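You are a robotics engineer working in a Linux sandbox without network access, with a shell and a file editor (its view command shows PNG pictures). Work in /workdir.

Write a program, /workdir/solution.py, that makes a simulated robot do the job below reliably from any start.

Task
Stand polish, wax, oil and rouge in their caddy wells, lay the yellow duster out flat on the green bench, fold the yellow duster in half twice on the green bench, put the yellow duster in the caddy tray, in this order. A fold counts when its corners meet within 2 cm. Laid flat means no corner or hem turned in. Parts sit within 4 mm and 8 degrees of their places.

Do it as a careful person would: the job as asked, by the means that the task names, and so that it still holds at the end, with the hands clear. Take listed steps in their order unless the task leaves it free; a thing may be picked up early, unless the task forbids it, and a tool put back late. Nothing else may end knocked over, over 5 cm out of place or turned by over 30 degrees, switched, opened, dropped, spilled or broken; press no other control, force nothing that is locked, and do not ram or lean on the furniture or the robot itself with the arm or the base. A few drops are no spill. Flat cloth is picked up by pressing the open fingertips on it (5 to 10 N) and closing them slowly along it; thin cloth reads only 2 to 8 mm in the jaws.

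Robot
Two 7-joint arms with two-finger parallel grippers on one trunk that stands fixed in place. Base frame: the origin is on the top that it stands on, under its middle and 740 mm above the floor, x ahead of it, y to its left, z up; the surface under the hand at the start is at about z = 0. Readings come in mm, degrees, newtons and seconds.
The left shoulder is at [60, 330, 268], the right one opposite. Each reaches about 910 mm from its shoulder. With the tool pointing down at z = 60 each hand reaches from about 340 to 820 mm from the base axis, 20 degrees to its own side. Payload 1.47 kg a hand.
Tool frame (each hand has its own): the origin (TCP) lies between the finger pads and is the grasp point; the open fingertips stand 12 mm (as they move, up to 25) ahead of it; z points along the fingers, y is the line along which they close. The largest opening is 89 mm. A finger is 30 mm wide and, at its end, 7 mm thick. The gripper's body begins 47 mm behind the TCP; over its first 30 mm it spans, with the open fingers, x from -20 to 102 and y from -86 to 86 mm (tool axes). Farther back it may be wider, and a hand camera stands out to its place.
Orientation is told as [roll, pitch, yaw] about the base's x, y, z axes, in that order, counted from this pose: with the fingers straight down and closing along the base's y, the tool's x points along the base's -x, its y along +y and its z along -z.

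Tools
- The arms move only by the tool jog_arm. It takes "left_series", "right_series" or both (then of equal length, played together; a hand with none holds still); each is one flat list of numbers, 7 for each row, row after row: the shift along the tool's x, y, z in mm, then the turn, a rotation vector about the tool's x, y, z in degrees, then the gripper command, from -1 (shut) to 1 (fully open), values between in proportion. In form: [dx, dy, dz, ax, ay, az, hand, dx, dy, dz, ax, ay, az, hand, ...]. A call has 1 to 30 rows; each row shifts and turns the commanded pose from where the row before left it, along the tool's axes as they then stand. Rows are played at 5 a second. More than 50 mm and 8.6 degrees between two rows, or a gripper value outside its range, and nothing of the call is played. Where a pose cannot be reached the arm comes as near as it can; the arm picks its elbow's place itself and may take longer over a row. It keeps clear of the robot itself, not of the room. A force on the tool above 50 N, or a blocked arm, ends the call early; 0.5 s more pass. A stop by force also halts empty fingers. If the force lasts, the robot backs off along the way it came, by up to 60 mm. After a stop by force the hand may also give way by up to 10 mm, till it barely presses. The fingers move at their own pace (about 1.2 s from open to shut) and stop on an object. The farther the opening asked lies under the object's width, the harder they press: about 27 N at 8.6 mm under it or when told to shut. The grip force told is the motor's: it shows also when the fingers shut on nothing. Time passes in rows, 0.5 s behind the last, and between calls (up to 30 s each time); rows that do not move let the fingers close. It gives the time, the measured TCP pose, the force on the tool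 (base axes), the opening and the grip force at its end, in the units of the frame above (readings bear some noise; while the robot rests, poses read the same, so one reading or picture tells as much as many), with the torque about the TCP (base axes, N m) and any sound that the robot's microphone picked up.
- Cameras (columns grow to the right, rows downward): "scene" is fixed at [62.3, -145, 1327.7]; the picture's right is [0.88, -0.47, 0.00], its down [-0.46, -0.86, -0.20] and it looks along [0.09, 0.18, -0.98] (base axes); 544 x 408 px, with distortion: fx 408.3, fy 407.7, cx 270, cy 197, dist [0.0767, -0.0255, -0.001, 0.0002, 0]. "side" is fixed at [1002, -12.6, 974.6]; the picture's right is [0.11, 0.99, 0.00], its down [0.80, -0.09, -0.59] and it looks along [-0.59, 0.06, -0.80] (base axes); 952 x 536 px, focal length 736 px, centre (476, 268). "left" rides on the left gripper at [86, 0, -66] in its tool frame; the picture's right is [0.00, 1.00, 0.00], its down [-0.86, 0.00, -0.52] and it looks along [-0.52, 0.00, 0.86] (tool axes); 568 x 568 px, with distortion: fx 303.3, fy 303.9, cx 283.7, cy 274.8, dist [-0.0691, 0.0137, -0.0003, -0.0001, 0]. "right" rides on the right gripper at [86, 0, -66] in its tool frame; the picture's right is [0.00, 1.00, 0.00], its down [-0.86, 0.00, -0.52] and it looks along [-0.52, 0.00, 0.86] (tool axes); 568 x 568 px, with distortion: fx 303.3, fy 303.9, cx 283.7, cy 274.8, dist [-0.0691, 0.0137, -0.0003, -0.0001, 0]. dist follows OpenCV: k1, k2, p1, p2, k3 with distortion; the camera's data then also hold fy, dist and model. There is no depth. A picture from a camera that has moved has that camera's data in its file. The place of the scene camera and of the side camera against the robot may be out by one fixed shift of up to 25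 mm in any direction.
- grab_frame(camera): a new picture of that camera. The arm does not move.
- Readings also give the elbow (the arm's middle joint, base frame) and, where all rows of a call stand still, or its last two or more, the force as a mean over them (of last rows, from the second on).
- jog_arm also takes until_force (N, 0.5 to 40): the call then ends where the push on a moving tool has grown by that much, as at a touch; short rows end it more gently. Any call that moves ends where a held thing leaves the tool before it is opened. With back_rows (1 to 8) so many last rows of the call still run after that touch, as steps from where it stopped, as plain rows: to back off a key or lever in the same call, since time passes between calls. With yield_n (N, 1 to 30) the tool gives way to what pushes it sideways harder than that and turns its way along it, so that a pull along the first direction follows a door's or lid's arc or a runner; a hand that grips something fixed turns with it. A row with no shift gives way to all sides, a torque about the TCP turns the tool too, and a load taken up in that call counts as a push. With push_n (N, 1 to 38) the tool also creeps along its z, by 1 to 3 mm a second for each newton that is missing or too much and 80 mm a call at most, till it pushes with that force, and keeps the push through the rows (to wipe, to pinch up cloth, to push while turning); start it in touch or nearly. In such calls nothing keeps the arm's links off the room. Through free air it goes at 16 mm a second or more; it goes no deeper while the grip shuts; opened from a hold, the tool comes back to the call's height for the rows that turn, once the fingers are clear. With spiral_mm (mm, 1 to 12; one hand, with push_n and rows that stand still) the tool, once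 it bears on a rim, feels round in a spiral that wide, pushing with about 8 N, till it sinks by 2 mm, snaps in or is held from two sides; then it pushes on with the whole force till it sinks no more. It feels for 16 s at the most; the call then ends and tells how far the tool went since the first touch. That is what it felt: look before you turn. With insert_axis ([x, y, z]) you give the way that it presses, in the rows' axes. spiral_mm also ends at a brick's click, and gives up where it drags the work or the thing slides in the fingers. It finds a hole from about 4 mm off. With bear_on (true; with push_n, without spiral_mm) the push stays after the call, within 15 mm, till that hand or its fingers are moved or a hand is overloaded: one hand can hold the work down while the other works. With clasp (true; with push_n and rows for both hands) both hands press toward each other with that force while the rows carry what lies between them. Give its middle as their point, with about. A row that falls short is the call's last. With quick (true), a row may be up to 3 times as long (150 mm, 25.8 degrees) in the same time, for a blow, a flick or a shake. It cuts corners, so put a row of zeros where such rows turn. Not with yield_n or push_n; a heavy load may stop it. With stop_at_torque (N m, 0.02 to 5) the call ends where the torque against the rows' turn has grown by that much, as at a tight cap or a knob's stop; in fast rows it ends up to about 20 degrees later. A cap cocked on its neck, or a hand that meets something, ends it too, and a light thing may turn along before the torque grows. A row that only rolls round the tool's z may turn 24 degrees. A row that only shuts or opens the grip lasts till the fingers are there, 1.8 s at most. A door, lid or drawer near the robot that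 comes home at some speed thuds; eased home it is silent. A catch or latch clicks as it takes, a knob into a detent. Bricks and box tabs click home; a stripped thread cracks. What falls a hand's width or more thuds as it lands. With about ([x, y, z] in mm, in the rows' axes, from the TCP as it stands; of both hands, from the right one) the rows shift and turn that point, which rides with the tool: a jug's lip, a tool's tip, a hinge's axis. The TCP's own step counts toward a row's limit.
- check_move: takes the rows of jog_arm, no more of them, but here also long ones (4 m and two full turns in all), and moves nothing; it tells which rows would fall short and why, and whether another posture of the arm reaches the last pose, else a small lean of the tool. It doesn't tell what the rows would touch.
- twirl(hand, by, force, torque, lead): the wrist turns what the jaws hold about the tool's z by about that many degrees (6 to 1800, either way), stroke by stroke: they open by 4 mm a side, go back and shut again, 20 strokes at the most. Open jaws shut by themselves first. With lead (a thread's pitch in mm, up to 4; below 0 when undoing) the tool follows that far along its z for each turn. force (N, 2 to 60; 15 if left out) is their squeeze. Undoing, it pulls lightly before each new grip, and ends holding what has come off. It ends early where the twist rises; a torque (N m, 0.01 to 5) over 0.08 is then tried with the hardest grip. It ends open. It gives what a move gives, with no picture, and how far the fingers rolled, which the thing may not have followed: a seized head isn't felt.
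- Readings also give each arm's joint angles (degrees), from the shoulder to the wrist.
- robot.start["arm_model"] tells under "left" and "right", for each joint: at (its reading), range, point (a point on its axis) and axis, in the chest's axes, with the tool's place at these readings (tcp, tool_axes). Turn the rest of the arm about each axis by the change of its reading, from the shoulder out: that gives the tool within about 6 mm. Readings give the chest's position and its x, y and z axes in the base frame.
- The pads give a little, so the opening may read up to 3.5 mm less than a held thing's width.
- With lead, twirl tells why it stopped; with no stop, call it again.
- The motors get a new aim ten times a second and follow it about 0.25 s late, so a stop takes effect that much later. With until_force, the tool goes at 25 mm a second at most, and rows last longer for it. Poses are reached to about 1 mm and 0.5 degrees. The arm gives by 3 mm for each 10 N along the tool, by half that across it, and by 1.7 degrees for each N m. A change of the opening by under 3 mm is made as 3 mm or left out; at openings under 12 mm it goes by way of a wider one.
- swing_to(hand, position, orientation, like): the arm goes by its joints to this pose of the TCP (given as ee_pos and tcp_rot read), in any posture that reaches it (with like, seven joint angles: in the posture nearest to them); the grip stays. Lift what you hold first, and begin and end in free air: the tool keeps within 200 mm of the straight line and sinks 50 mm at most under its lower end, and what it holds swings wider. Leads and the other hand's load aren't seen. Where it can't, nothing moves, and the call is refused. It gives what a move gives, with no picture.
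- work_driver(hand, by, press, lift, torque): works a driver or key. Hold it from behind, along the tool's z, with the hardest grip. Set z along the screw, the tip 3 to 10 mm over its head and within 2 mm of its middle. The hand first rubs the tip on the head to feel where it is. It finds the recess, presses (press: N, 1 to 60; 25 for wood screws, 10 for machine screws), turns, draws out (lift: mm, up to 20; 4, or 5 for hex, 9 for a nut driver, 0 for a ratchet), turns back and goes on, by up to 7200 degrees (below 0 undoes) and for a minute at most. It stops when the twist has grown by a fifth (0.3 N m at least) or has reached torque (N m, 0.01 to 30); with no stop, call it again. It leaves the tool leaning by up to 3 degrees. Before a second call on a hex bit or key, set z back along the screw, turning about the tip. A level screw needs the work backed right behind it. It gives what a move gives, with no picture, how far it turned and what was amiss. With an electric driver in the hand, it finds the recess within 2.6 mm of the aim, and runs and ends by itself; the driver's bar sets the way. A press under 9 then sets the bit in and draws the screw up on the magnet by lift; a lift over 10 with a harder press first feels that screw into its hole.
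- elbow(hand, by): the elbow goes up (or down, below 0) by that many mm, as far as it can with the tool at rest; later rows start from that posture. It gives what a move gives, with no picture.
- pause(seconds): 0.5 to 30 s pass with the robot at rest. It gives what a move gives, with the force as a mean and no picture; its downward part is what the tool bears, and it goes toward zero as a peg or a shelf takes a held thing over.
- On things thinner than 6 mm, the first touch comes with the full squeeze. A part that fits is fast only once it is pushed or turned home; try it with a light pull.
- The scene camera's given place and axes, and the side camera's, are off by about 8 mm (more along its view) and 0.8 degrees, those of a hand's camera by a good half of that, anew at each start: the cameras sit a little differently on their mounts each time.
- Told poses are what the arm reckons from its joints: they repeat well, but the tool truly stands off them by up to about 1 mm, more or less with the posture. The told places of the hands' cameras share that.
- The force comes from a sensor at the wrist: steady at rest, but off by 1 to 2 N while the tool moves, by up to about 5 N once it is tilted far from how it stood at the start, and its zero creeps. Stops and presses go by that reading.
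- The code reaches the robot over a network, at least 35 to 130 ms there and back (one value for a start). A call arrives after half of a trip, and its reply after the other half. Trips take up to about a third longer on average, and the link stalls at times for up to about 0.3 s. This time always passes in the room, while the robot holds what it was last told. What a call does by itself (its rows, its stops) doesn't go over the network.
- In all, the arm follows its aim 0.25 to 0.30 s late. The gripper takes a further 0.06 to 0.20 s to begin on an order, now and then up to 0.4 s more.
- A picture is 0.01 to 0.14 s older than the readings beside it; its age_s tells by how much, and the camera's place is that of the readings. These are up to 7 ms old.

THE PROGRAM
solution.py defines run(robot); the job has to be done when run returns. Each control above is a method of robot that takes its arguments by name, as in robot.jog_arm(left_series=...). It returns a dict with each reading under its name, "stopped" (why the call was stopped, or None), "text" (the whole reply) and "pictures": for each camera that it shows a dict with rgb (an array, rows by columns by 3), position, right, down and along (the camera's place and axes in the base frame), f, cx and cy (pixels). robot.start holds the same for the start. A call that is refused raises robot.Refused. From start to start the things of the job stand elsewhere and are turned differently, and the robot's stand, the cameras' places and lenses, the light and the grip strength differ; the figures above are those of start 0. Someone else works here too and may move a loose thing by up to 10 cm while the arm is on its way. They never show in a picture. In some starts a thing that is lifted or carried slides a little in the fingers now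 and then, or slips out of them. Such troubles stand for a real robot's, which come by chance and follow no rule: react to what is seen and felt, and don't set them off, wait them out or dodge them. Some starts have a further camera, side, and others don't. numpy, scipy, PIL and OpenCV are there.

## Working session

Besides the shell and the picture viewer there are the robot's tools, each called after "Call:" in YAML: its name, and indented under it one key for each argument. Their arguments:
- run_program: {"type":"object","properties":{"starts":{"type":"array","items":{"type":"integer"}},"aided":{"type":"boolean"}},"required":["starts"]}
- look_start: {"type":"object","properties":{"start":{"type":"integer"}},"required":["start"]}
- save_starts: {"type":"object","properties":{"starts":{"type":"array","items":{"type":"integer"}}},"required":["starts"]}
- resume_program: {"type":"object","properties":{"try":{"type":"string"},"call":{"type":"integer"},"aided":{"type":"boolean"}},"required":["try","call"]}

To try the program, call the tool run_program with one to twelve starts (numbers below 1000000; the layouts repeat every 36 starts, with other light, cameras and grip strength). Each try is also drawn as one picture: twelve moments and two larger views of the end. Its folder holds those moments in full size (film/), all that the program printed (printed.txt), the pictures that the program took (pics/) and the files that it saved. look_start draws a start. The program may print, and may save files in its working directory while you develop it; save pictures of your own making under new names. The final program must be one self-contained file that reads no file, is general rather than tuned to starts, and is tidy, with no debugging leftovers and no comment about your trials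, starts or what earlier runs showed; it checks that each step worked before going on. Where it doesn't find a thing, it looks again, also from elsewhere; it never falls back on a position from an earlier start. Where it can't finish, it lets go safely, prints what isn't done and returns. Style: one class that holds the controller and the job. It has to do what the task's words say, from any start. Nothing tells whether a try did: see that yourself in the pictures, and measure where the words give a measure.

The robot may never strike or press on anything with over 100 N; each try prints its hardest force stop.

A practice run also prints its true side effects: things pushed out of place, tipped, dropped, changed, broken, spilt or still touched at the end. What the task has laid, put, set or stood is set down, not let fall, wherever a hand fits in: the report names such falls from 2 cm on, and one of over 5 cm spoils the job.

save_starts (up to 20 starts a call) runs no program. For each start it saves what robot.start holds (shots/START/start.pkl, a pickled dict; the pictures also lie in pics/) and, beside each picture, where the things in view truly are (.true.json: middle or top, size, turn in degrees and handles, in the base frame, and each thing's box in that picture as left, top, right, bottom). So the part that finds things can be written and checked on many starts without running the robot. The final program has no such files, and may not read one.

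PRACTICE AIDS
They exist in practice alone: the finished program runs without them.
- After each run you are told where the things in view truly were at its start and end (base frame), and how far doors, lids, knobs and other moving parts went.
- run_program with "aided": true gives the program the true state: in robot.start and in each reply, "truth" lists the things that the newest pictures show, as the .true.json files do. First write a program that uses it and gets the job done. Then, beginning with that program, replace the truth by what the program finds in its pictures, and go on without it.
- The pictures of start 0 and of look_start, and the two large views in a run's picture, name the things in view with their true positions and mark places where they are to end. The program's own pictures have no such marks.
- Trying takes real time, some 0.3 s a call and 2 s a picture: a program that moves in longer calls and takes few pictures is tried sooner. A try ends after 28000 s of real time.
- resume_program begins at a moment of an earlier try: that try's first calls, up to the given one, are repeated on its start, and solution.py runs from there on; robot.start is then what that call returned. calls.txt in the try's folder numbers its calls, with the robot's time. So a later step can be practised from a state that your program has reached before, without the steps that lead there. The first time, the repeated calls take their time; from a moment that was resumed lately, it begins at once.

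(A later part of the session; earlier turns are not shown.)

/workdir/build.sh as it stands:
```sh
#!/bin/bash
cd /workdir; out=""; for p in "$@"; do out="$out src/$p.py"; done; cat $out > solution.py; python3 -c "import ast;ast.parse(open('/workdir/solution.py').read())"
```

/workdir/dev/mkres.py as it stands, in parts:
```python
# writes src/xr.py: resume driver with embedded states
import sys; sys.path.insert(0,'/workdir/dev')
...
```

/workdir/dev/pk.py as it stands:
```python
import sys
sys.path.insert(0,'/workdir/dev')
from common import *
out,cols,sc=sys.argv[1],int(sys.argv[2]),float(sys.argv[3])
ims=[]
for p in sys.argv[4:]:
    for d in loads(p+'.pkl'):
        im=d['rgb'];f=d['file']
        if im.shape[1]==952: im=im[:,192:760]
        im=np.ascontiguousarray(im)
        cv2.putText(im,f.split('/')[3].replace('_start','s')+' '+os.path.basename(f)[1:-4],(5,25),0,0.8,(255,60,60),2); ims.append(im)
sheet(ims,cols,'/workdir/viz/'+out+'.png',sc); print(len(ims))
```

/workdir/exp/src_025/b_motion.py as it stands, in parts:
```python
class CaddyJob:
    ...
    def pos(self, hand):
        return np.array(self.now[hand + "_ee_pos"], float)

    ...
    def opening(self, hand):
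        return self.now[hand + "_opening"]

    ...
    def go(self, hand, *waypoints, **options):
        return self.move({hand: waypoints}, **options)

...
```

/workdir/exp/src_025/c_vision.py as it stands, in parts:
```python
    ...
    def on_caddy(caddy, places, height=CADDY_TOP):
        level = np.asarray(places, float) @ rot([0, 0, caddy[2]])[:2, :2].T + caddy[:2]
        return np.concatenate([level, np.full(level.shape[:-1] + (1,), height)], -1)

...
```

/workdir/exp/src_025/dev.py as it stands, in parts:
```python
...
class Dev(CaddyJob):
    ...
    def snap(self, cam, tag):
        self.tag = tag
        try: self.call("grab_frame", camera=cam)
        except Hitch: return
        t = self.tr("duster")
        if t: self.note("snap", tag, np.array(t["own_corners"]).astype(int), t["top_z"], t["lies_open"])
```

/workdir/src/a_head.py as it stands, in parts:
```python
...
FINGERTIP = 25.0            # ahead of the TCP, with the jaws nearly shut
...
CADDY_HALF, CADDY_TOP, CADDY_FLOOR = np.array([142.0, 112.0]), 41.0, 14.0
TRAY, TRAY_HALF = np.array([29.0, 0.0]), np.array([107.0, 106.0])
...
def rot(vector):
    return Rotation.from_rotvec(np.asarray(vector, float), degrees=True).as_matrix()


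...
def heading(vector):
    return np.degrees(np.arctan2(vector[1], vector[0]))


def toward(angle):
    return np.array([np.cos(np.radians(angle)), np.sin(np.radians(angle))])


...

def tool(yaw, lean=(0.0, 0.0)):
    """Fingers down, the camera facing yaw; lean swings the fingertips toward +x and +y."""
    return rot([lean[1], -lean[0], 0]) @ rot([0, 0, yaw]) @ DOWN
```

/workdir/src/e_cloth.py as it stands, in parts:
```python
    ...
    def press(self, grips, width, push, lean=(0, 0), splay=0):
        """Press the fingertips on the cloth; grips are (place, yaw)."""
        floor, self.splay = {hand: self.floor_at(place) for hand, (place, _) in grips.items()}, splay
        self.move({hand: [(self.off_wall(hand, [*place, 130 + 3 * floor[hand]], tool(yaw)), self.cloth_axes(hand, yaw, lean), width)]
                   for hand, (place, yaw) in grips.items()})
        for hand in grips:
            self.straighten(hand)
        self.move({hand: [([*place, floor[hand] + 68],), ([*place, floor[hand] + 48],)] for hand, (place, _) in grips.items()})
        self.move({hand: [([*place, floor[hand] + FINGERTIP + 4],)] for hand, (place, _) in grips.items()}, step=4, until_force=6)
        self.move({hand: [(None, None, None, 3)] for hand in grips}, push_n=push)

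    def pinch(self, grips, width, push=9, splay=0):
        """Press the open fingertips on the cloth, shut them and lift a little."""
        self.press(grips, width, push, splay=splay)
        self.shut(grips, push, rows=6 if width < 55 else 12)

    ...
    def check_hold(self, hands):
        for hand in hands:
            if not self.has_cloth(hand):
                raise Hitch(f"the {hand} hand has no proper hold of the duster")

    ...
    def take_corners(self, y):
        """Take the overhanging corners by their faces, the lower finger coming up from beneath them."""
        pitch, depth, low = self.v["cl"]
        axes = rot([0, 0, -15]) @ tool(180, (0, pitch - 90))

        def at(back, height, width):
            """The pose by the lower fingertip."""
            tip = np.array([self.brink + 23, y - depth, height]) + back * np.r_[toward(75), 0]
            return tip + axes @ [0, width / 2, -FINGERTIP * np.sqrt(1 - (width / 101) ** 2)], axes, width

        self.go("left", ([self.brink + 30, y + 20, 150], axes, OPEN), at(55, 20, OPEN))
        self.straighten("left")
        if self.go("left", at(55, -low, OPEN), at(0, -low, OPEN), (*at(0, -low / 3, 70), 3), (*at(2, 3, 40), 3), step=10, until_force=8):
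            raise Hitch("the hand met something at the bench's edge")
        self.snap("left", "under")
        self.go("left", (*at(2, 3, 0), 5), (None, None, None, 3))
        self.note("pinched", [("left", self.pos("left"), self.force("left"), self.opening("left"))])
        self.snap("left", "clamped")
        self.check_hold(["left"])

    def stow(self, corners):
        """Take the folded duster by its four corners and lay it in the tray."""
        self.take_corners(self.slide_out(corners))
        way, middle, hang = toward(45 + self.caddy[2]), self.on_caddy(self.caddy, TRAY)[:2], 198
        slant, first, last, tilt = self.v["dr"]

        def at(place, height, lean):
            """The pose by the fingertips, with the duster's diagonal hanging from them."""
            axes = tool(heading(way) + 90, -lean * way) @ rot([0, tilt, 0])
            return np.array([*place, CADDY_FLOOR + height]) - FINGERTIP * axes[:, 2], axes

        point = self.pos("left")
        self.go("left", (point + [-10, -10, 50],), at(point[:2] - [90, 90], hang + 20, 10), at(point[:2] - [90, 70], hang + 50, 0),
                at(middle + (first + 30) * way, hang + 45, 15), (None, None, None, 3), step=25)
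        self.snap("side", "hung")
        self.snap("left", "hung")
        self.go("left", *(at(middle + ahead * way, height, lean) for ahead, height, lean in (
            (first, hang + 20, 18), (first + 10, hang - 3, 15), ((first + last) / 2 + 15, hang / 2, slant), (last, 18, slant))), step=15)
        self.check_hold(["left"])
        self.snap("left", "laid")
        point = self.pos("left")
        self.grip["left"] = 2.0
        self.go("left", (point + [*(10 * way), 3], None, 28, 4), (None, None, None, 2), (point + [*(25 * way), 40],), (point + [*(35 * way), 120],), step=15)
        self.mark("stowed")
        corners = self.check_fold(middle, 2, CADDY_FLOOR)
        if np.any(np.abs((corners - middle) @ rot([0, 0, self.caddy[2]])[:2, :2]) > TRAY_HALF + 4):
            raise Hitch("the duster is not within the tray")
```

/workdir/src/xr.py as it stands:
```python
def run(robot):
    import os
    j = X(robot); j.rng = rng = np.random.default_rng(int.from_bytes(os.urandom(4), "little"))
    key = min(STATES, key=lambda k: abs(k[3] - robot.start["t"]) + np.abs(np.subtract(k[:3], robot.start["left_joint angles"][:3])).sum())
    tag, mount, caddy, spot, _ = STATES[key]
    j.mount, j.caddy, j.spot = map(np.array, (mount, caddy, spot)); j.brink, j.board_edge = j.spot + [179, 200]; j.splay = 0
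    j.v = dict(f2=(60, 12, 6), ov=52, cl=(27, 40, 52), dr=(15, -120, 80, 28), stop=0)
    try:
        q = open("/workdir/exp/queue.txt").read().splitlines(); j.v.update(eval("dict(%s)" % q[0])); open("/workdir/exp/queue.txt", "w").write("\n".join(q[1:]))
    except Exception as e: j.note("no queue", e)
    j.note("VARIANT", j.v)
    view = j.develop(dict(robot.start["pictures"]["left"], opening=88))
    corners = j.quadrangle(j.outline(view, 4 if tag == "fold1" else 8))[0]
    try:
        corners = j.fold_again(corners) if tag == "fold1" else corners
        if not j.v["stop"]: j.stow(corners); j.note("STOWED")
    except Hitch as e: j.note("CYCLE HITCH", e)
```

```bash
cd /workdir; cat runs/035_start3/log.txt | cut -c1-250; cut -c1-200 runs/035_start3/moves.txt | tail -12; python3 dev/pk.py a 4 0.7 '035_start3/p*'
```

```text
[0 569s 0r] no queue list index out of range
[0 569s 0r] VARIANT {'f2': [60, 12, 6], 'ov': 52, 'cl': [27, 40, 52], 'dr': [15, -120, 80, 28], 'stop': 0}
[7 578s 29r] snap slid [[619, 62, -33], [622, 62, -29], [612, 53, -31], [623, 48, -31]] 22.0 0.2
[10 589s 45r] snap under [[622, 65, 21], [632, 64, 32], [606, 54, 5], [629, 47, 19]] 38.0 0.2
[11 592s 52r] pinched [['left', [626.9, 42.4, 14.2], [0.5, -0.6, 1.4], 4.8]]
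[12 592s 53r] snap clamped [[629, 70, 22], [635, 71, 27], [611, 52, 1], [633, 42, 13]] 27.0 0.2
[13 598s 91r] ELBOW left [-104.1, 428.0, 496.0] [362.5, 300.7, 277.8]
[14 599s 97r] ELBOW left [-104.1, 427.1, 497.1] [362.7, 300.4, 277.8]
[15 599s 99r] snap hung [[359, 321, 299], [357, 316, 304], [356, 322, 267], [368, 298, 281]] 304.0 0.1
[16 599s 101r] snap hung [[359, 321, 299], [357, 317, 304], [356, 322, 267], [368, 298, 281]] 304.0 0.1
[18 605s 136r] snap laid [[478, 439, 73], [477, 434, 79], [470, 441, 42], [487, 416, 56]] 79.0 0.2
[25 618s 157r] TRUE stowed [[497, 460, 45], [496, 459, 46], [487, 454, 17], [501, 449, 28]] 46.0 27.0 max 30.8
[25 618s 157r] folded [[362.9, 277.8], [529.8, 302.9], [503.3, 467.6], [330.1, 442.2]] excess [1.8, 2.7, 3.8, 10.1] blunt 9.2 wavy 7.5
[25 618s 157r] CYCLE HITCH the duster is not within the tray
6 578.5 jog_arm None ([565.9, -21.6, 106.1], [52.5, 37.2, -22.9, 88.2, 16.2, 57.6, 25.0], [207.0, 171.0, 472.0], 80.1, [0.1, -0.5, -0.6]) ([370.6, -429.8, 259.7], [43.9, -47.6, -46.6, 137.0, -32.9, 81
8 581.7 jog_arm None ([632.6, 62.7, 65.5], [6.8, 54.1, -0.7, 78.5, 64.7, 78.4, -42.1], [326.2, 299.0, 397.1], 88.8, [0.4, -0.7, 0.5]) ([370.5, -429.9, 259.7], [43.9, -47.6, -46.6, 137.0, -32.9, 81.5, 
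9 589.3 jog_arm None ([625.0, 32.7, 32.0], [9.1, 57.3, 0.5, 78.4, 66.5, 74.2, -43.7], [331.1, 286.1, 381.9], 40.3, [0.2, -0.5, 0.3]) ([370.6, -429.8, 259.7], [43.9, -47.6, -46.6, 137.0, -32.8, 81.5, 1
11 591.6 jog_arm None ([626.9, 42.4, 14.2], [8.2, 59.8, 0.5, 76.8, 66.2, 74.5, -44.7], [337.0, 290.2, 369.9], 4.8, [0.5, -0.6, 1.4]) ([370.6, -429.8, 259.7], [43.9, -47.6, -46.6, 137.0, -32.8, 81.5, 1
13 598.4 jog_arm None ([362.5, 300.7, 277.8], [22.6, -48.4, -30.9, 150.0, 8.0, 64.0, -45.8], [-104.1, 428.0, 496.0], 4.8, [0.1, -0.5, -0.3]) ([370.6, -429.7, 259.7], [43.9, -47.6, -46.6, 137.0, -32.8,
14 599.4 jog_arm None ([362.7, 300.4, 277.8], [22.6, -48.3, -30.8, 149.9, 8.0, 64.0, -45.8], [-104.1, 427.1, 497.1], 4.8, [0.2, -0.6, -0.3]) ([370.6, -429.7, 259.7], [43.9, -47.6, -46.6, 137.0, -32.8,
17 604.9 jog_arm None ([481.8, 418.7, 52.0], [96.8, -27.6, -121.0, 135.8, 14.4, 34.6, -79.6], [124.0, 483.0, 515.1], 4.8, [0.1, -0.7, 1.1]) ([370.6, -429.9, 259.7], [43.8, -47.6, -46.5, 137.0, -32.8, 
19 608.6 jog_arm None ([507.4, 441.5, 172.4], [87.1, -14.1, -111.2, 123.9, 22.0, 56.3, -78.7], [104.0, 421.9, 548.0], 28.3, [0.2, -0.5, 0.1]) ([370.6, -429.9, 259.7], [43.8, -47.6, -46.6, 137.0, -32.8
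20 611.4 jog_arm None ([402.0, 267.6, 215.1], [126.8, 64.4, -112.2, 141.4, 30.1, 67.4, -103.8], [-54.0, 96.0, 413.0], 88.8, [-0.4, -0.6, 0.1]) ([370.0, -429.7, 259.9], [43.7, -47.6, -46.4, 137.0, -32.
21 613.0 elbow None ([402.4, 267.3, 215.2], [163.2, 26.1, -139.0, 142.4, -15.1, 61.7, -65.2], [-19.1, 269.9, 549.1], 88.8, [0.6, -0.8, 0.0]) ([370.1, -429.7, 260.0], [43.7, -47.6, -46.4, 137.0, -32.8,
23 616.6 jog_arm None ([397.9, 351.2, 247.7], [142.3, 45.4, -151.4, 151.4, 28.5, 57.2, -27.1], [-64.0, 202.0, 507.0], 88.8, [-0.1, -0.4, 0.0]) ([370.1, -429.7, 259.9], [44.0, -47.3, -46.7, 136.6, -32.
24 617.8 elbow None ([398.1, 351.4, 247.0], [160.3, 40.8, -166.3, 152.4, 13.9, 52.5, -15.4], [-80.0, 267.0, 523.1], 88.8, [0.0, -0.6, 0.2]) ([370.1, -429.7, 259.9], [44.0, -47.2, -46.7, 136.6, -32.4, 
8
```

View /workdir/viz/a.png

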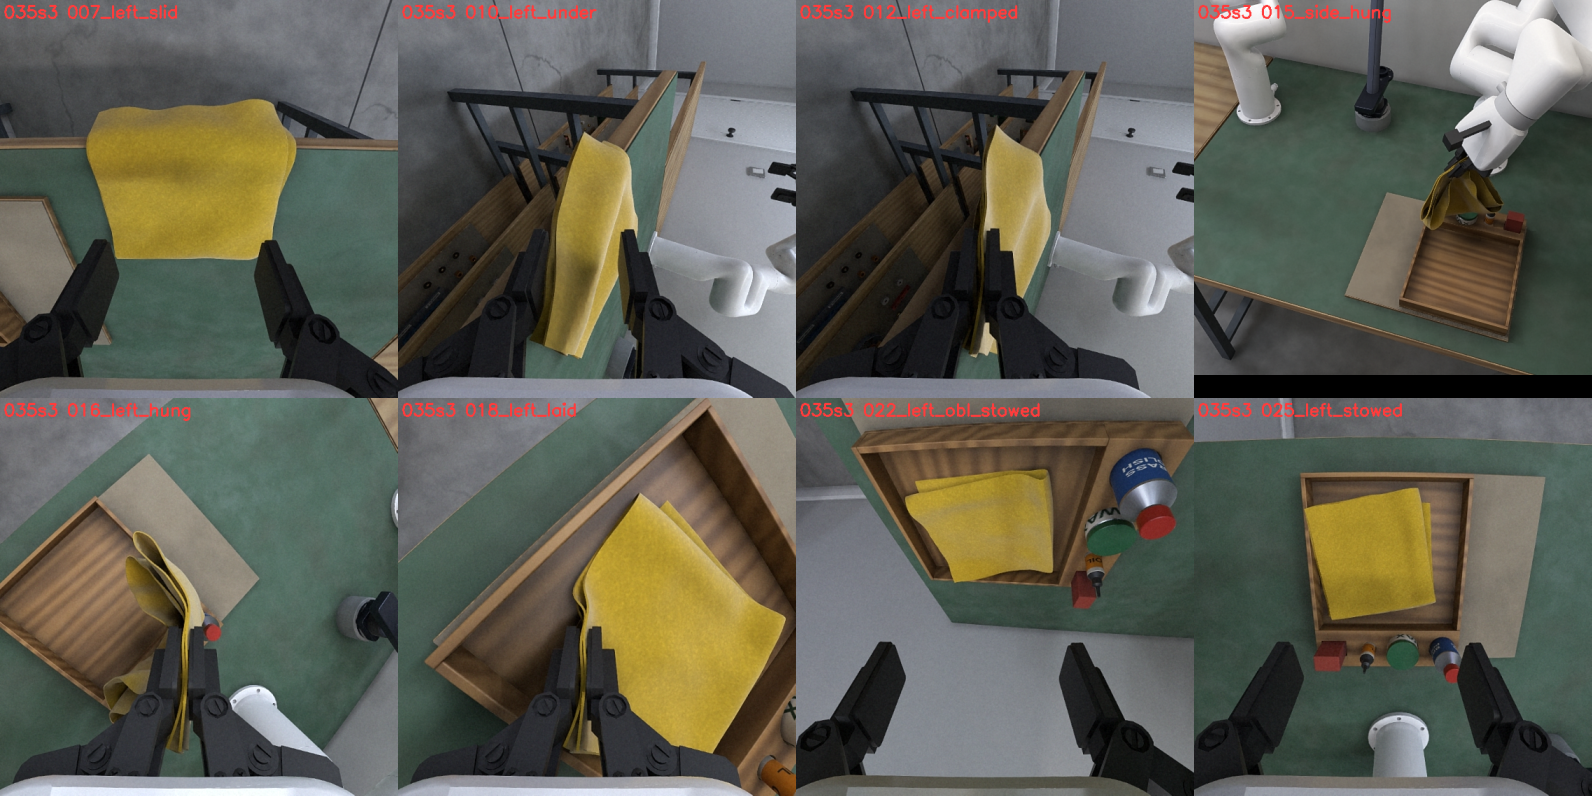

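```bash
cd /workdir; python3 - <<'E'
s=open('src/e_cloth.py').read()
s=s.replace('''        def at(back, height, width):
            """The pose by the lower fingertip."""
            tip = np.array([self.brink + 23, y - depth, height])''','''        def at(back, height, width):
            """The pose by the lower fingertip."""
            tip = np.array([self.brink + 20, y - depth, height])''').replace("(*at(0, -low / 3, 70), 3), (*at(2, 3, 40), 3)","(*at(0, -low / 2, 70), 3), (*at(4, 3, 40), 3)").replace("(*at(2, 3, 0), 5)","(*at(4, 3, 0), 5)")
i=s.index("        way, middle, hang = toward(45")
j=s.index('        self.check_hold(["left"])\n        self.snap("left", "laid")')
s=s[:i]+'''        way, middle = toward(217 + self.caddy[2]), self.on_caddy(self.caddy, TRAY)[:2]
        slant, tilt = self.v["dr"]

        def at(x, y, height, lean):
            """The pose by the fingertips over the tray, with the duster's diagonal hanging from them."""
            axes = tool(heading(way) + 90, -lean * way) @ rot([0, tilt, 0])
            return self.on_caddy(self.caddy, TRAY + [x, y], CADDY_FLOOR + height) - FINGERTIP * axes[:, 2], axes

        point = self.pos("left")
        self.go("left", (point + [-10, -10, 50],), ([*(point[:2] - 80), 250], tool(135) @ rot([0, tilt, 0])), (point * [0, 1, 0] + [530, 0, 290],),
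                at(70, 66, 245, 0), (None, None, None, 3), step=25)
        self.snap("side", "hung")
        self.snap("left", "hung")
        self.go("left", at(90, 86, 218, 5), at(85, 81, 195, 8), at(8, 22, 100, slant), at(-58, -27, 18, slant), step=15)
'''+s[j:]
open('src/e_cloth.py','w').write(s)
for f in ('src/xr.py','dev/dry7.py'):
    r=open(f).read()
    r=r.replace("ov=52, cl=(27, 40, 52), dr=(15, -120, 80, 28)","ov=41, cl=(27, 40, 50), dr=(15, 28)")
    open(f,'w').write(r)
E
./build.sh a_head b_motion c_vision c2_parts d_parts e_cloth dev xb xs xr; cd dev; python3 dry7.py 2>&1 | grep -v "^left$\|^near$"
```

```text
(no output)
```

Call:
resume_program:
  try: "025_start3"
  call: 243
  aided: true

```text
start 3: the program ran to its end; ended at 624 s after 25 calls; force stops 0; side effects: none; picture: runs/036_start3/film.png
truly, at the start (base frame, mm): small oil bottle middle [512.0, 170.0, 53.0], turned 90.0 degrees; brass polish bottle middle [352.0, 49.0, 19.0], turned 4.0 degrees; wax tin middle [424.0, 106.0, 31.0], turned 97.0 degrees; red rouge bar middle [411.0, 173.0, 44.0], turned 69.0 degrees; yellow duster middle [410.0, -100.0, 23.0], its own corners [[452.0, -49.0, 1.0], [522.0, -132.0, 1.0], [368.0, -64.0, 40.0], [334.0, 2.0, 9.0]], 21% lying open; green bench top [200.0, 195.0, 0.0], turned -90.0 degrees; caddy tray top [429.0, 351.0, 14.0], turned 90.0 degrees; oak polishing caddy middle [400.0, 351.0, 25.0], turned 90.0 degrees; polishing board middle [400.0, 295.0, 5.0], turned 90.0 degrees
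truly, at the end (base frame, mm): small oil bottle middle [292.0, 381.0, 58.0], turned -164.0 degrees; brass polish bottle middle [292.0, 265.0, 62.0], turned -180.0 degrees; wax tin middle [292.0, 328.0, 39.0], turned -126.0 degrees; red rouge bar middle [292.0, 435.0, 49.0], turned 90.0 degrees; yellow duster middle [430.0, 347.0, 18.0], its own corners [[344.0, 273.0, 18.0], [345.0, 275.0, 20.0], [350.0, 277.0, 15.0], [345.0, 282.0, 18.0]], 26% lying open; green bench top [200.0, 195.0, 0.0], turned -90.0 degrees; caddy tray top [429.0, 351.0, 14.0], turned 90.0 degrees; oak polishing caddy middle [400.0, 351.0, 25.0], turned 90.0 degrees; polishing board middle [400.0, 295.0, 5.0], turned 90.0 degrees
```

```bash
cd /workdir; cat runs/036_start3/log.txt | cut -c1-250; cut -c1-200 runs/036_start3/moves.txt | tail -12; python3 dev/pk.py a 4 0.7 '036_start3/p*'
```

```text
[0 569s 0r] no queue list index out of range
[0 569s 0r] VARIANT {'f2': [60, 12, 6], 'ov': 41, 'cl': [27, 40, 50], 'dr': [15, 28], 'stop': 0}
[7 579s 19r] snap slid [[626, 60, -14], [628, 62, -5], [619, 53, -9], [629, 47, -7]] 22.0 0.3
[10 589s 33r] snap under [[630, 59, 24], [628, 58, 27], [620, 49, 19], [629, 44, 21]] 27.0 0.3
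[11 592s 39r] pinched [['left', [625.1, 43.4, 16.0], [0.1, -1.2, 4.3], 4.8]]
[12 592s 41r] snap clamped [[630, 62, 24], [629, 61, 26], [622, 51, 17], [630, 48, 18]] 26.0 0.3
[15 602s 84r] snap hung [[511, 400, 299], [512, 402, 298], [512, 397, 284], [506, 406, 287]] 299.0 0.1
[16 602s 85r] snap hung [[511, 400, 299], [512, 402, 298], [512, 397, 284], [506, 406, 287]] 299.0 0.1
[18 607s 108r] snap laid [[376, 302, 71], [376, 303, 70], [380, 301, 56], [373, 309, 59]] 71.0 0.2
[25 624s 133r] TRUE stowed [[344, 273, 18], [345, 275, 20], [350, 277, 15], [345, 282, 18]] 32.0 26.0 max 9.1
[25 624s 133r] folded [[343.6, 275.4], [513.0, 260.8], [517.0, 427.9], [352.0, 438.2]] excess [-2.0, 0.3, 2.2, 5.0] blunt 6.6 wavy 6.1
[25 624s 133r] STOWED
6 578.7 jog_arm None ([554.6, -21.6, 105.9], [53.9, 35.6, -23.3, 91.0, 16.0, 56.6, 25.8], [200.1, 172.9, 478.0], 80.1, [0.2, -0.3, -0.4]) ([370.6, -429.8, 259.7], [43.9, -47.6, -46.6, 137.0, -32.9, 81
8 581.8 jog_arm None ([631.3, 63.8, 65.7], [7.3, 53.7, -1.6, 79.0, 65.3, 78.7, -42.5], [324.8, 298.1, 399.2], 88.8, [0.4, -0.3, 0.5]) ([370.5, -429.9, 259.7], [43.9, -47.7, -46.6, 137.0, -32.9, 81.5, 
9 589.2 jog_arm None ([621.6, 34.4, 31.9], [9.8, 56.7, -0.5, 79.5, 67.3, 74.6, -44.4], [329.9, 284.0, 384.9], 40.3, [-0.1, -0.4, 0.2]) ([370.6, -429.9, 259.7], [43.9, -47.6, -46.6, 137.0, -32.9, 81.5,
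11 591.6 jog_arm None ([625.1, 43.4, 16.0], [8.6, 59.5, -0.4, 77.2, 67.0, 75.3, -45.3], [335.9, 289.0, 371.2], 4.8, [0.1, -1.2, 4.3]) ([370.6, -429.9, 259.7], [43.9, -47.6, -46.6, 137.0, -32.8, 81.5, 
13 598.4 jog_arm None ([517.2, 246.3, 283.4], [27.8, -1.4, -15.3, 109.0, -4.6, 74.0, 65.0], [105.0, 321.9, 562.0], 4.5, [0.1, -0.9, -0.5]) ([370.6, -429.9, 259.7], [43.9, -47.6, -46.6, 137.0, -32.8, 8
14 601.8 jog_arm None ([507.5, 406.0, 281.3], [28.6, 9.5, -29.0, 99.1, -18.0, 89.8, 128.8], [153.9, 308.1, 549.1], 3.9, [0.1, -0.3, -0.1]) ([370.6, -429.9, 259.7], [43.9, -47.6, -46.6, 137.0, -32.8, 8
17 607.2 jog_arm None ([375.6, 310.0, 53.6], [53.2, 4.0, -33.9, 147.4, -32.7, 50.9, 175.5], [122.0, 296.0, 557.1], 4.5, [0.0, 0.0, 1.7]) ([370.6, -429.8, 259.7], [43.8, -47.6, -46.6, 137.0, -32.8, 81.
19 611.2 jog_arm None ([347.7, 289.2, 173.0], [145.6, 32.4, -122.4, 146.0, -1.3, 67.6, 146.3], [-25.1, 218.0, 529.9], 28.3, [-0.3, -0.4, 0.3]) ([370.6, -429.9, 259.7], [43.8, -47.6, -46.5, 137.0, -32.
20 617.9 jog_arm None ([402.0, 267.2, 215.9], [155.5, 30.0, -132.4, 142.8, -9.4, 60.5, -70.4], [-30.0, 247.0, 539.1], 88.8, [0.0, -0.4, 0.1]) ([370.6, -429.9, 259.7], [43.8, -47.6, -46.5, 137.0, -32.8
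21 619.1 elbow None ([402.1, 267.6, 215.8], [174.8, 22.8, -149.6, 142.2, -20.6, 63.2, -60.5], [-9.1, 296.8, 556.0], 88.8, [1.0, 1.3, 0.9]) ([370.7, -429.8, 259.7], [43.8, -47.5, -46.5, 137.0, -32.8, 8
23 622.8 jog_arm None ([398.3, 350.8, 247.3], [142.1, 45.1, -151.1, 151.0, 28.2, 57.5, -26.5], [-62.9, 203.0, 507.1], 88.8, [-0.1, -1.1, -0.4]) ([370.6, -429.8, 259.7], [43.8, -47.6, -46.5, 137.0, -32
24 624.0 elbow None ([397.8, 350.9, 247.1], [160.3, 40.5, -166.2, 152.1, 13.7, 53.1, -14.8], [-78.1, 266.8, 524.0], 88.8, [0.0, -0.3, 0.1]) ([370.6, -429.9, 259.7], [43.8, -47.5, -46.5, 137.0, -32.8, 
8
```

View /workdir/viz/a.png

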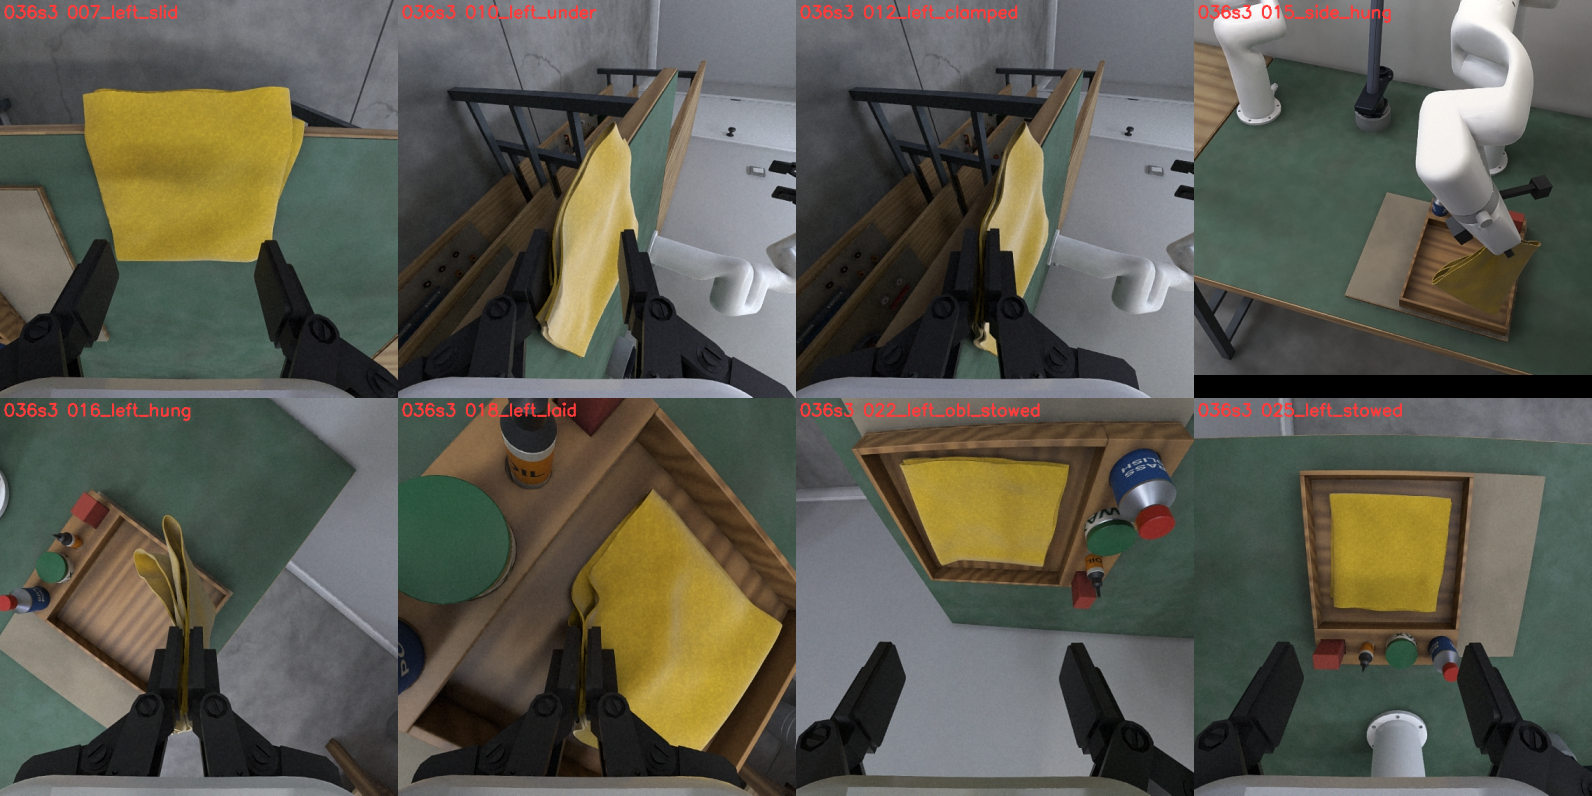

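```bash
cd /workdir; cp -r src exp/src_036; for r in 026 027 028 029; do for f in runs/${r}_start*/log.txt; do echo "== $f"; grep "VARIANT\|pinched\|lifted\|hanging\|TRUE fold\|snap" $f | cut -c1-200; done; done; echo; grep -h "VARIANT\|TRUE fold\|lifted\|hanging" runs/025_start*/log.txt | grep -B3 -A0 "TRUE fold2" | grep -v "^--" | cut -c1-160 | head -90
```

```text
== runs/026_start13/log.txt
[0 430s 0r] VARIANT {'f2': [50, 19, 4], 're': [34, 4, 1], 'st': [60, 10, 2], 'dr': [70, 100, 60, 25]}
[5 446s 75r] pinched [['left', [568.6, -85.6, 27.4], [-0.6, 2.7, 18.9], 8.3], ['right', [422.3, -75.1, 30.0], [-0.8, 4.0, 20.1], 7.6]]
[6 447s 84r] lifted [2.5, 3.2]
[7 447s 86r] snap lifted2 [[573, -233, 3], [574, 64, 3], [575, 67, 1], [573, -233, 1]] 40.0 0.5
[9 451s 104r] snap open2 [[572, -234, 3], [574, 64, 3], [575, 67, 1], [571, -234, 1]] 40.0 0.5
[11 459s 141r] snap regrip2 [[583, -219, 2], [582, 47, 1], [574, 65, 1], [576, -226, 1]] 48.0 0.4
[13 465s 186r] hanging [2.9, 3.2]
[15 468s 206r] snap hung [[640, 75, 38], [639, 66, 42], [653, -59, -26], [667, -18, -19]] 202.0 0.1
[23 484s 257r] TRUE fold2 [[552, 75, 1], [541, 70, 1], [611, -99, 7], [610, -28, -1]] 27.0 30.0 max 183.8
== runs/027_start13/log.txt
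[0 430s 0r] VARIANT {'f2': [70, 12, 6], 're': [34, 4, 1], 'st': [60, 10, 2], 'dr': [70, 100, 60, 25]}
[5 455s 156r] pinched [['left', [563.7, -86.3, 27.3], [0.2, -0.9, 12.4], 6.8], ['right', [418.1, -80.3, 29.5], [-0.7, -1.1, 14.4], 7.2]]
[6 456s 168r] lifted [4.0, 6.8]
[7 456s 170r] snap lifted2 [[571, -212, 2], [569, 45, 2], [565, 55, 1], [570, -209, 1]] 60.0 0.4
[9 462s 217r] hanging [4.0, 6.5]
[11 465s 237r] snap hung [[649, 73, 51], [626, 60, 44], [629, 43, 16], [642, 66, 46]] 207.0 0.1
[19 482s 298r] TRUE fold2 [[550, 71, 3], [542, 65, 1], [571, 47, 1], [549, 68, 2]] 20.0 28.0 max 34.1
[25 495s 339r] pinched [['left', [435.0, -18.5, 28.6], [-3.0, 0.3, 10.0], 11.5]]
[26 496s 350r] lifted [3.6]
[28 502s 388r] snap drag3 [[512, 64, 4], [500, 50, 2], [481, 32, 1], [505, 57, 1]] 88.0 0.2
[29 502s 391r] snap drag3 [[512, 64, 4], [500, 50, 2], [481, 32, 1], [505, 57, 1]] 88.0 0.2
[31 506s 433r] snap laid3 [[512, 287, 18], [496, 261, 16], [477, 250, 16], [503, 276, 16]] 59.0 0.2
== runs/028_start13/log.txt
[0 430s 0r] VARIANT {'st': [60, 10, 2], 'dr': [25, 70], 'rel': [35, 20], 'arc': [0.7, 12, 3], 'a': 1}
[7 444s 42r] pinched [['right', [485.1, -199.1, 26.8], [-0.1, -2.6, 8.5], 3.2]]
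[8 445s 48r] lifted [3.2]
[9 445s 50r] snap scooped [[549, -237, 53], [568, 80, 3], [569, 82, 1], [540, -243, 20]] 63.0 0.4
[12 452s 91r] snap laid [[552, 6, 23], [568, 80, 3], [569, 82, 1], [556, 0, 8]] 44.0 0.2
== runs/029_start13/log.txt
[0 430s 0r] VARIANT {'st': [60, 10, 2], 'dr': [25, 70], 'rel': [45, 18, 20], 'arc': [0.7, 16, 3, 60], 'stop': 0}
[5 440s 35r] pinched [['left', [482.7, -203.7, 26.4], [-0.3, -2.5, 9.4], 4.3]]
[6 441s 41r] lifted [3.6]
[7 441s 43r] snap scooped [[546, -248, 34], [567, 77, 3], [568, 79, 1], [540, -244, 15]] 58.0 0.5
[10 447s 88r] snap laid [[562, 38, 24], [568, 77, 3], [568, 79, 1], [559, 4, 20]] 45.0 0.3
[17 461s 126r] TRUE fold2 [[551, 89, 13], [568, 77, 3], [568, 79, 1], [565, 66, 9]] 28.0 26.0 max 27.2
[23 472s 174r] pinched [['left', [488.8, 27.9, 27.6], [0.4, 2.5, 8.5], 7.9]]
[24 473s 180r] lifted [7.9]
[25 473s 182r] snap scooped [[555, 56, 73], [554, 63, 25], [553, 67, 22], [569, 32, 60]] 79.0 0.2
[28 481s 246r] snap laid [[490, 432, 32], [502, 411, 15], [505, 377, 15], [507, 411, 33]] 66.0 0.2

[327 740s 2098r] lifted [2.9, 3.5]
[328 740s 2101r] snap lifted2 [[570, 63, 1], [569, 61, 3], [572, -228, 3], [571, -228, 1]] 48.0 0.4
[330 746s 2144r] hanging [2.9, 3.5]
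[340 765s 2209r] TRUE fold2 [[625, -49, -13], [568, 57, 1], [566, 67, 1], [624, -50, -10]] 36.0 31.0 max 131.0
[327 779s 2141r] lifted [5.6, 4.0]
[328 779s 2143r] snap lifted2 [[565, -227, 1], [571, 63, 1], [572, 64, 2], [565, -217, 3]] 45.0 0.4
[330 785s 2189r] hanging [5.6, 3.6]
[339 804s 2260r] TRUE fold2 [[567, 60, 3], [563, 58, 2], [559, 61, 1], [554, 62, 4]] 18.0 27.0 max 13.2
[190 448s 1213r] lifted [4.0, 3.2]
[191 448s 1215r] snap lifted2 [[576, -223, 3], [580, 52, 3], [579, 61, 1], [575, -222, 1]] 40.0 0.4
[193 454s 1285r] hanging [3.6, 3.2]
[203 474s 1362r] TRUE fold2 [[537, 107, 2], [556, 56, 2], [577, 43, 1], [538, 101, 1]] 25.0 30.0 max 75.5
[286 660s 1734r] lifted [2.3, 3.5]
[287 660s 1736r] snap lifted2 [[570, -281, 1], [570, -278, 3], [573, 18, 5], [571, 13, 1]] 44.0 0.5
[289 666s 1778r] hanging [2.3, 3.5]
[299 684s 1851r] TRUE fold2 [[626, -80, -8], [569, 9, 3], [569, 7, 1], [624, -112, -4]] 29.0 33.0 max 133.1
[413 1001s 2306r] lifted [7.0, 4.5]
[414 1001s 2308r] snap lifted2 [[580, -224, 4], [560, 70, 3], [563, 74, 1], [577, -221, 1]] 43.0 0.4
[416 1007s 2355r] hanging [6.4, 4.5]
[425 1025s 2423r] TRUE fold2 [[544, 100, 1], [578, 32, 7], [584, 29, 11], [552, 91, 1]] 30.0 29.0 max 82.1
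[231 545s 1400r] lifted [5.6, 2.0]
[232 545s 1402r] snap lifted2 [[569, -228, 1], [570, -223, 3], [575, 63, 5], [573, 62, 1]] 44.0 0.4
[234 551s 1446r] hanging [5.3, 2.0]
[243 569s 1512r] TRUE fold2 [[569, 63, 1], [567, 62, 4], [561, 53, 1], [569, 49, 5]] 22.0 27.0 max 14.6
[271 672s 2017r] lifted [3.0, 3.7]
[272 672s 2019r] snap lifted2 [[571, 13, 1], [565, -284, 9], [563, -286, 9], [572, 7, 3]] 45.0 0.4
[274 677s 2061r] hanging [3.0, 3.7]
[284 695s 2118r] TRUE fold2 [[616, -83, 13], [611, -86, 20], [565, 8, 5], [569, 1, 1]] 39.0 29.0 max 105.7
```

```bash
cd /workdir; python3 - <<'E'
s=open('src/e_cloth.py').read()
s=s.replace("[([*place, floor[hand] + FINGERTIP + 4],)]","[([*place, floor[hand] + fingertip(width) + 5],)]")
s=s.replace("-FINGERTIP * np.sqrt(1 - (width / 101) ** 2)]","-fingertip(width)]")
s=s.replace("rows=6 if width < 55 else 12","rows=6 if width < 55 else int(width / 5)")
open('src/e_cloth.py','w').write(s)
s=open('src/a_head.py').read()
s=s.replace('''def tool(yaw''','''def fingertip(width):
    """How far the fingertips stand ahead of the TCP at this opening."""
    return FINGERTIP * np.sqrt(1 - (width / 101) ** 2)


def tool(yaw''')
open('src/a_head.py','w').write(s)
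E
./build.sh a_head b_motion c_vision c2_parts d_parts e_cloth dev xb xs xr
cat > exp/queue.txt <<'E'
f2=(60,10,12),stop=1
f2=(86,10,12),stop=1
f2=(78,8,14),stop=1
E
```

```text
(no output)
```

Call:
resume_program:
  try: "025_start13"
  call: 184
  aided: true

```text
start 13: the program ran to its end; ended at 475 s after 19 calls; force stops 0; side effects: none; picture: runs/037_start13/film.png
truly, at the start (base frame, mm): small oil bottle middle [512.0, 170.0, 53.0], turned 90.0 degrees; brass polish bottle middle [366.0, 156.0, 57.0], turned -159.0 degrees; wax tin middle [533.0, 103.0, 30.0], turned -108.0 degrees; red rouge bar middle [438.0, 134.0, 44.0], turned -45.0 degrees; yellow duster middle [378.0, -71.0, 21.0], its own corners [[414.0, -21.0, 2.0], [493.0, -63.0, 1.0], [342.0, -51.0, 44.0], [289.0, -4.0, 1.0]], 22% lying open; green bench top [200.0, 195.0, 0.0], turned -90.0 degrees; caddy tray top [429.0, 351.0, 14.0], turned 90.0 degrees; oak polishing caddy middle [400.0, 351.0, 25.0], turned 90.0 degrees; polishing board middle [400.0, 295.0, 5.0], turned 90.0 degrees
truly, at the end (base frame, mm): brass polish bottle middle [290.0, 266.0, 62.0], turned -9.0 degrees; wax tin middle [292.0, 328.0, 39.0], turned 55.0 degrees; yellow duster middle [488.0, -13.0, 4.0], its own corners [[572.0, 64.0, 5.0], [562.0, 65.0, 1.0], [569.0, 65.0, 2.0], [572.0, 63.0, 3.0]], 26% lying open; green bench top [200.0, 195.0, 0.0], turned -90.0 degrees; caddy tray top [429.0, 351.0, 14.0], turned 90.0 degrees; polishing board middle [400.0, 295.0, 5.0], turned 90.0 degrees; oak polishing caddy middle [400.0, 351.0, 25.0], turned 90.0 degrees
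```

Call:
resume_program:
  try: "025_start13"
  call: 184
  aided: true

```text
start 13: the program ran to its end; ended at 478 s after 19 calls; force stops 0; side effects: none; picture: runs/038_start13/film.png
truly, at the start (base frame, mm): small oil bottle middle [512.0, 170.0, 53.0], turned 90.0 degrees; brass polish bottle middle [366.0, 156.0, 57.0], turned -159.0 degrees; wax tin middle [533.0, 103.0, 30.0], turned -108.0 degrees; red rouge bar middle [438.0, 134.0, 44.0], turned -45.0 degrees; yellow duster middle [378.0, -71.0, 21.0], its own corners [[414.0, -21.0, 2.0], [493.0, -63.0, 1.0], [342.0, -51.0, 44.0], [289.0, -4.0, 1.0]], 22% lying open; green bench top [200.0, 195.0, 0.0], turned -90.0 degrees; caddy tray top [429.0, 351.0, 14.0], turned 90.0 degrees; oak polishing caddy middle [400.0, 351.0, 25.0], turned 90.0 degrees; polishing board middle [400.0, 295.0, 5.0], turned 90.0 degrees
truly, at the end (base frame, mm): brass polish bottle middle [290.0, 266.0, 62.0], turned -9.0 degrees; wax tin middle [292.0, 328.0, 39.0], turned 55.0 degrees; yellow duster middle [474.0, -9.0, 4.0], its own corners [[552.0, 71.0, 5.0], [539.0, 70.0, 2.0], [560.0, 64.0, 1.0], [560.0, 66.0, 2.0]], 27% lying open; green bench top [200.0, 195.0, 0.0], turned -90.0 degrees; caddy tray top [429.0, 351.0, 14.0], turned 90.0 degrees; polishing board middle [400.0, 295.0, 5.0], turned 90.0 degrees; oak polishing caddy middle [400.0, 351.0, 25.0], turned 90.0 degrees
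```

Call:
resume_program:
  try: "025_start13"
  call: 184
  aided: true

```text
start 13: the program ran to its end; ended at 476 s after 19 calls; force stops 0; side effects: none; picture: runs/039_start13/film.png
truly, at the start (base frame, mm): small oil bottle middle [512.0, 170.0, 53.0], turned 90.0 degrees; brass polish bottle middle [366.0, 156.0, 57.0], turned -159.0 degrees; wax tin middle [533.0, 103.0, 30.0], turned -108.0 degrees; red rouge bar middle [438.0, 134.0, 44.0], turned -45.0 degrees; yellow duster middle [378.0, -71.0, 21.0], its own corners [[414.0, -21.0, 2.0], [493.0, -63.0, 1.0], [342.0, -51.0, 44.0], [289.0, -4.0, 1.0]], 22% lying open; green bench top [200.0, 195.0, 0.0], turned -90.0 degrees; caddy tray top [429.0, 351.0, 14.0], turned 90.0 degrees; oak polishing caddy middle [400.0, 351.0, 25.0], turned 90.0 degrees; polishing board middle [400.0, 295.0, 5.0], turned 90.0 degrees
truly, at the end (base frame, mm): brass polish bottle middle [290.0, 266.0, 62.0], turned -9.0 degrees; wax tin middle [292.0, 328.0, 39.0], turned 55.0 degrees; yellow duster middle [475.0, -12.0, 5.0], its own corners [[551.0, 73.0, 3.0], [541.0, 67.0, 1.0], [576.0, 43.0, 1.0], [551.0, 72.0, 1.0]], 27% lying open; green bench top [200.0, 195.0, 0.0], turned -90.0 degrees; caddy tray top [429.0, 351.0, 14.0], turned 90.0 degrees; polishing board middle [400.0, 295.0, 5.0], turned 90.0 degrees; oak polishing caddy middle [400.0, 351.0, 25.0], turned 90.0 degrees
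```

```bash
cd /workdir; for r in 037 038 039; do cut -c1-220 runs/${r}_start13/log.txt; done; python3 dev/pk.py a 4 0.6 '037_start13/p*' '038_start13/p*' '039_start13/p*'
```

```text
[0 430s 0r] VARIANT {'f2': [60, 10, 12], 'ov': 41, 'cl': [27, 40, 50], 'dr': [15, 28], 'stop': 1}
[5 449s 73r] pinched [['left', [557.2, -84.6, 27.4], [-0.3, 0.9, 10.0], 6.1], ['right', [416.0, -80.0, 30.1], [0.5, 0.0, 9.7], 4.3]]
[6 451s 82r] lifted [5.8, 3.2]
[7 451s 84r] snap lifted2 [[565, -227, 2], [569, 56, 3], [570, 58, 1], [565, -225, 1]] 53.0 0.4
[9 457s 133r] hanging [5.8, 3.2]
[11 459s 157r] snap hung [[634, 64, 27], [623, 58, 25], [625, 62, 21], [628, 60, 22]] 194.0 0.1
[19 475s 217r] TRUE fold2 [[572, 64, 5], [562, 65, 1], [569, 65, 2], [572, 63, 3]] 17.0 26.0 max 10.8
[19 475s 217r] folded [[396.5, -93.8], [564.6, -103.2], [570.7, 63.0], [401.7, 70.8]] excess [-0.3, 1.2, 3.4, 4.1] blunt 3.8 wavy 3.4
[0 430s 0r] VARIANT {'f2': [86, 10, 12], 'ov': 41, 'cl': [27, 40, 50], 'dr': [15, 28], 'stop': 1}
[5 451s 86r] pinched [['left', [556.7, -84.8, 27.2], [-0.2, 0.7, 9.8], 6.1], ['right', [412.1, -80.2, 28.9], [-1.4, 0.8, 11.0], 4.7]]
[6 452s 95r] lifted [3.6, 4.7]
[7 452s 98r] snap lifted2 [[571, -211, 2], [571, 42, 2], [570, 50, 1], [568, -216, 1]] 62.0 0.4
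[9 459s 138r] hanging [3.6, 4.7]
[11 461s 156r] snap hung [[649, 78, 50], [625, 68, 46], [631, 62, 25], [638, 65, 29]] 208.0 0.1
[19 478s 211r] TRUE fold2 [[552, 71, 5], [539, 70, 2], [560, 64, 1], [560, 66, 2]] 17.0 27.0 max 21.9
[19 478s 211r] folded [[384.4, -89.8], [551.2, -96.5], [559.3, 70.4], [382.2, 74.9]] excess [-0.3, 2.0, 2.1, 12.2] blunt 8.1 wavy 7.4
[0 430s 0r] VARIANT {'f2': [78, 8, 14], 'ov': 41, 'cl': [27, 40, 50], 'dr': [15, 28], 'stop': 1}
[5 450s 80r] pinched [['left', [553.6, -86.7, 27.3], [-1.2, -1.8, 8.9], 6.5], ['right', [413.2, -81.0, 29.0], [-0.6, 0.4, 8.2], 7.6]]
[6 451s 90r] lifted [3.6, 7.2]
[7 451s 92r] snap lifted2 [[569, -209, 2], [567, 41, 1], [558, 61, 1], [569, -208, 1]] 62.0 0.4
[9 457s 128r] hanging [3.6, 6.8]
[11 460s 145r] snap hung [[640, 74, 48], [624, 65, 42], [621, 40, 8], [633, 68, 41]] 206.0 0.1
[19 476s 203r] TRUE fold2 [[551, 73, 3], [541, 67, 1], [576, 43, 1], [551, 72, 1]] 27.0 27.0 max 42.4
[19 476s 204r] folded [[394.1, -97.0], [553.7, -101.4], [543.3, 72.1], [383.4, 72.1]] excess [-5.3, -5.1, 4.5, 8.8] blunt 6.4 wavy 26.4
[19 476s 204r] HITCH ignored the duster's corners do not meet
12
```

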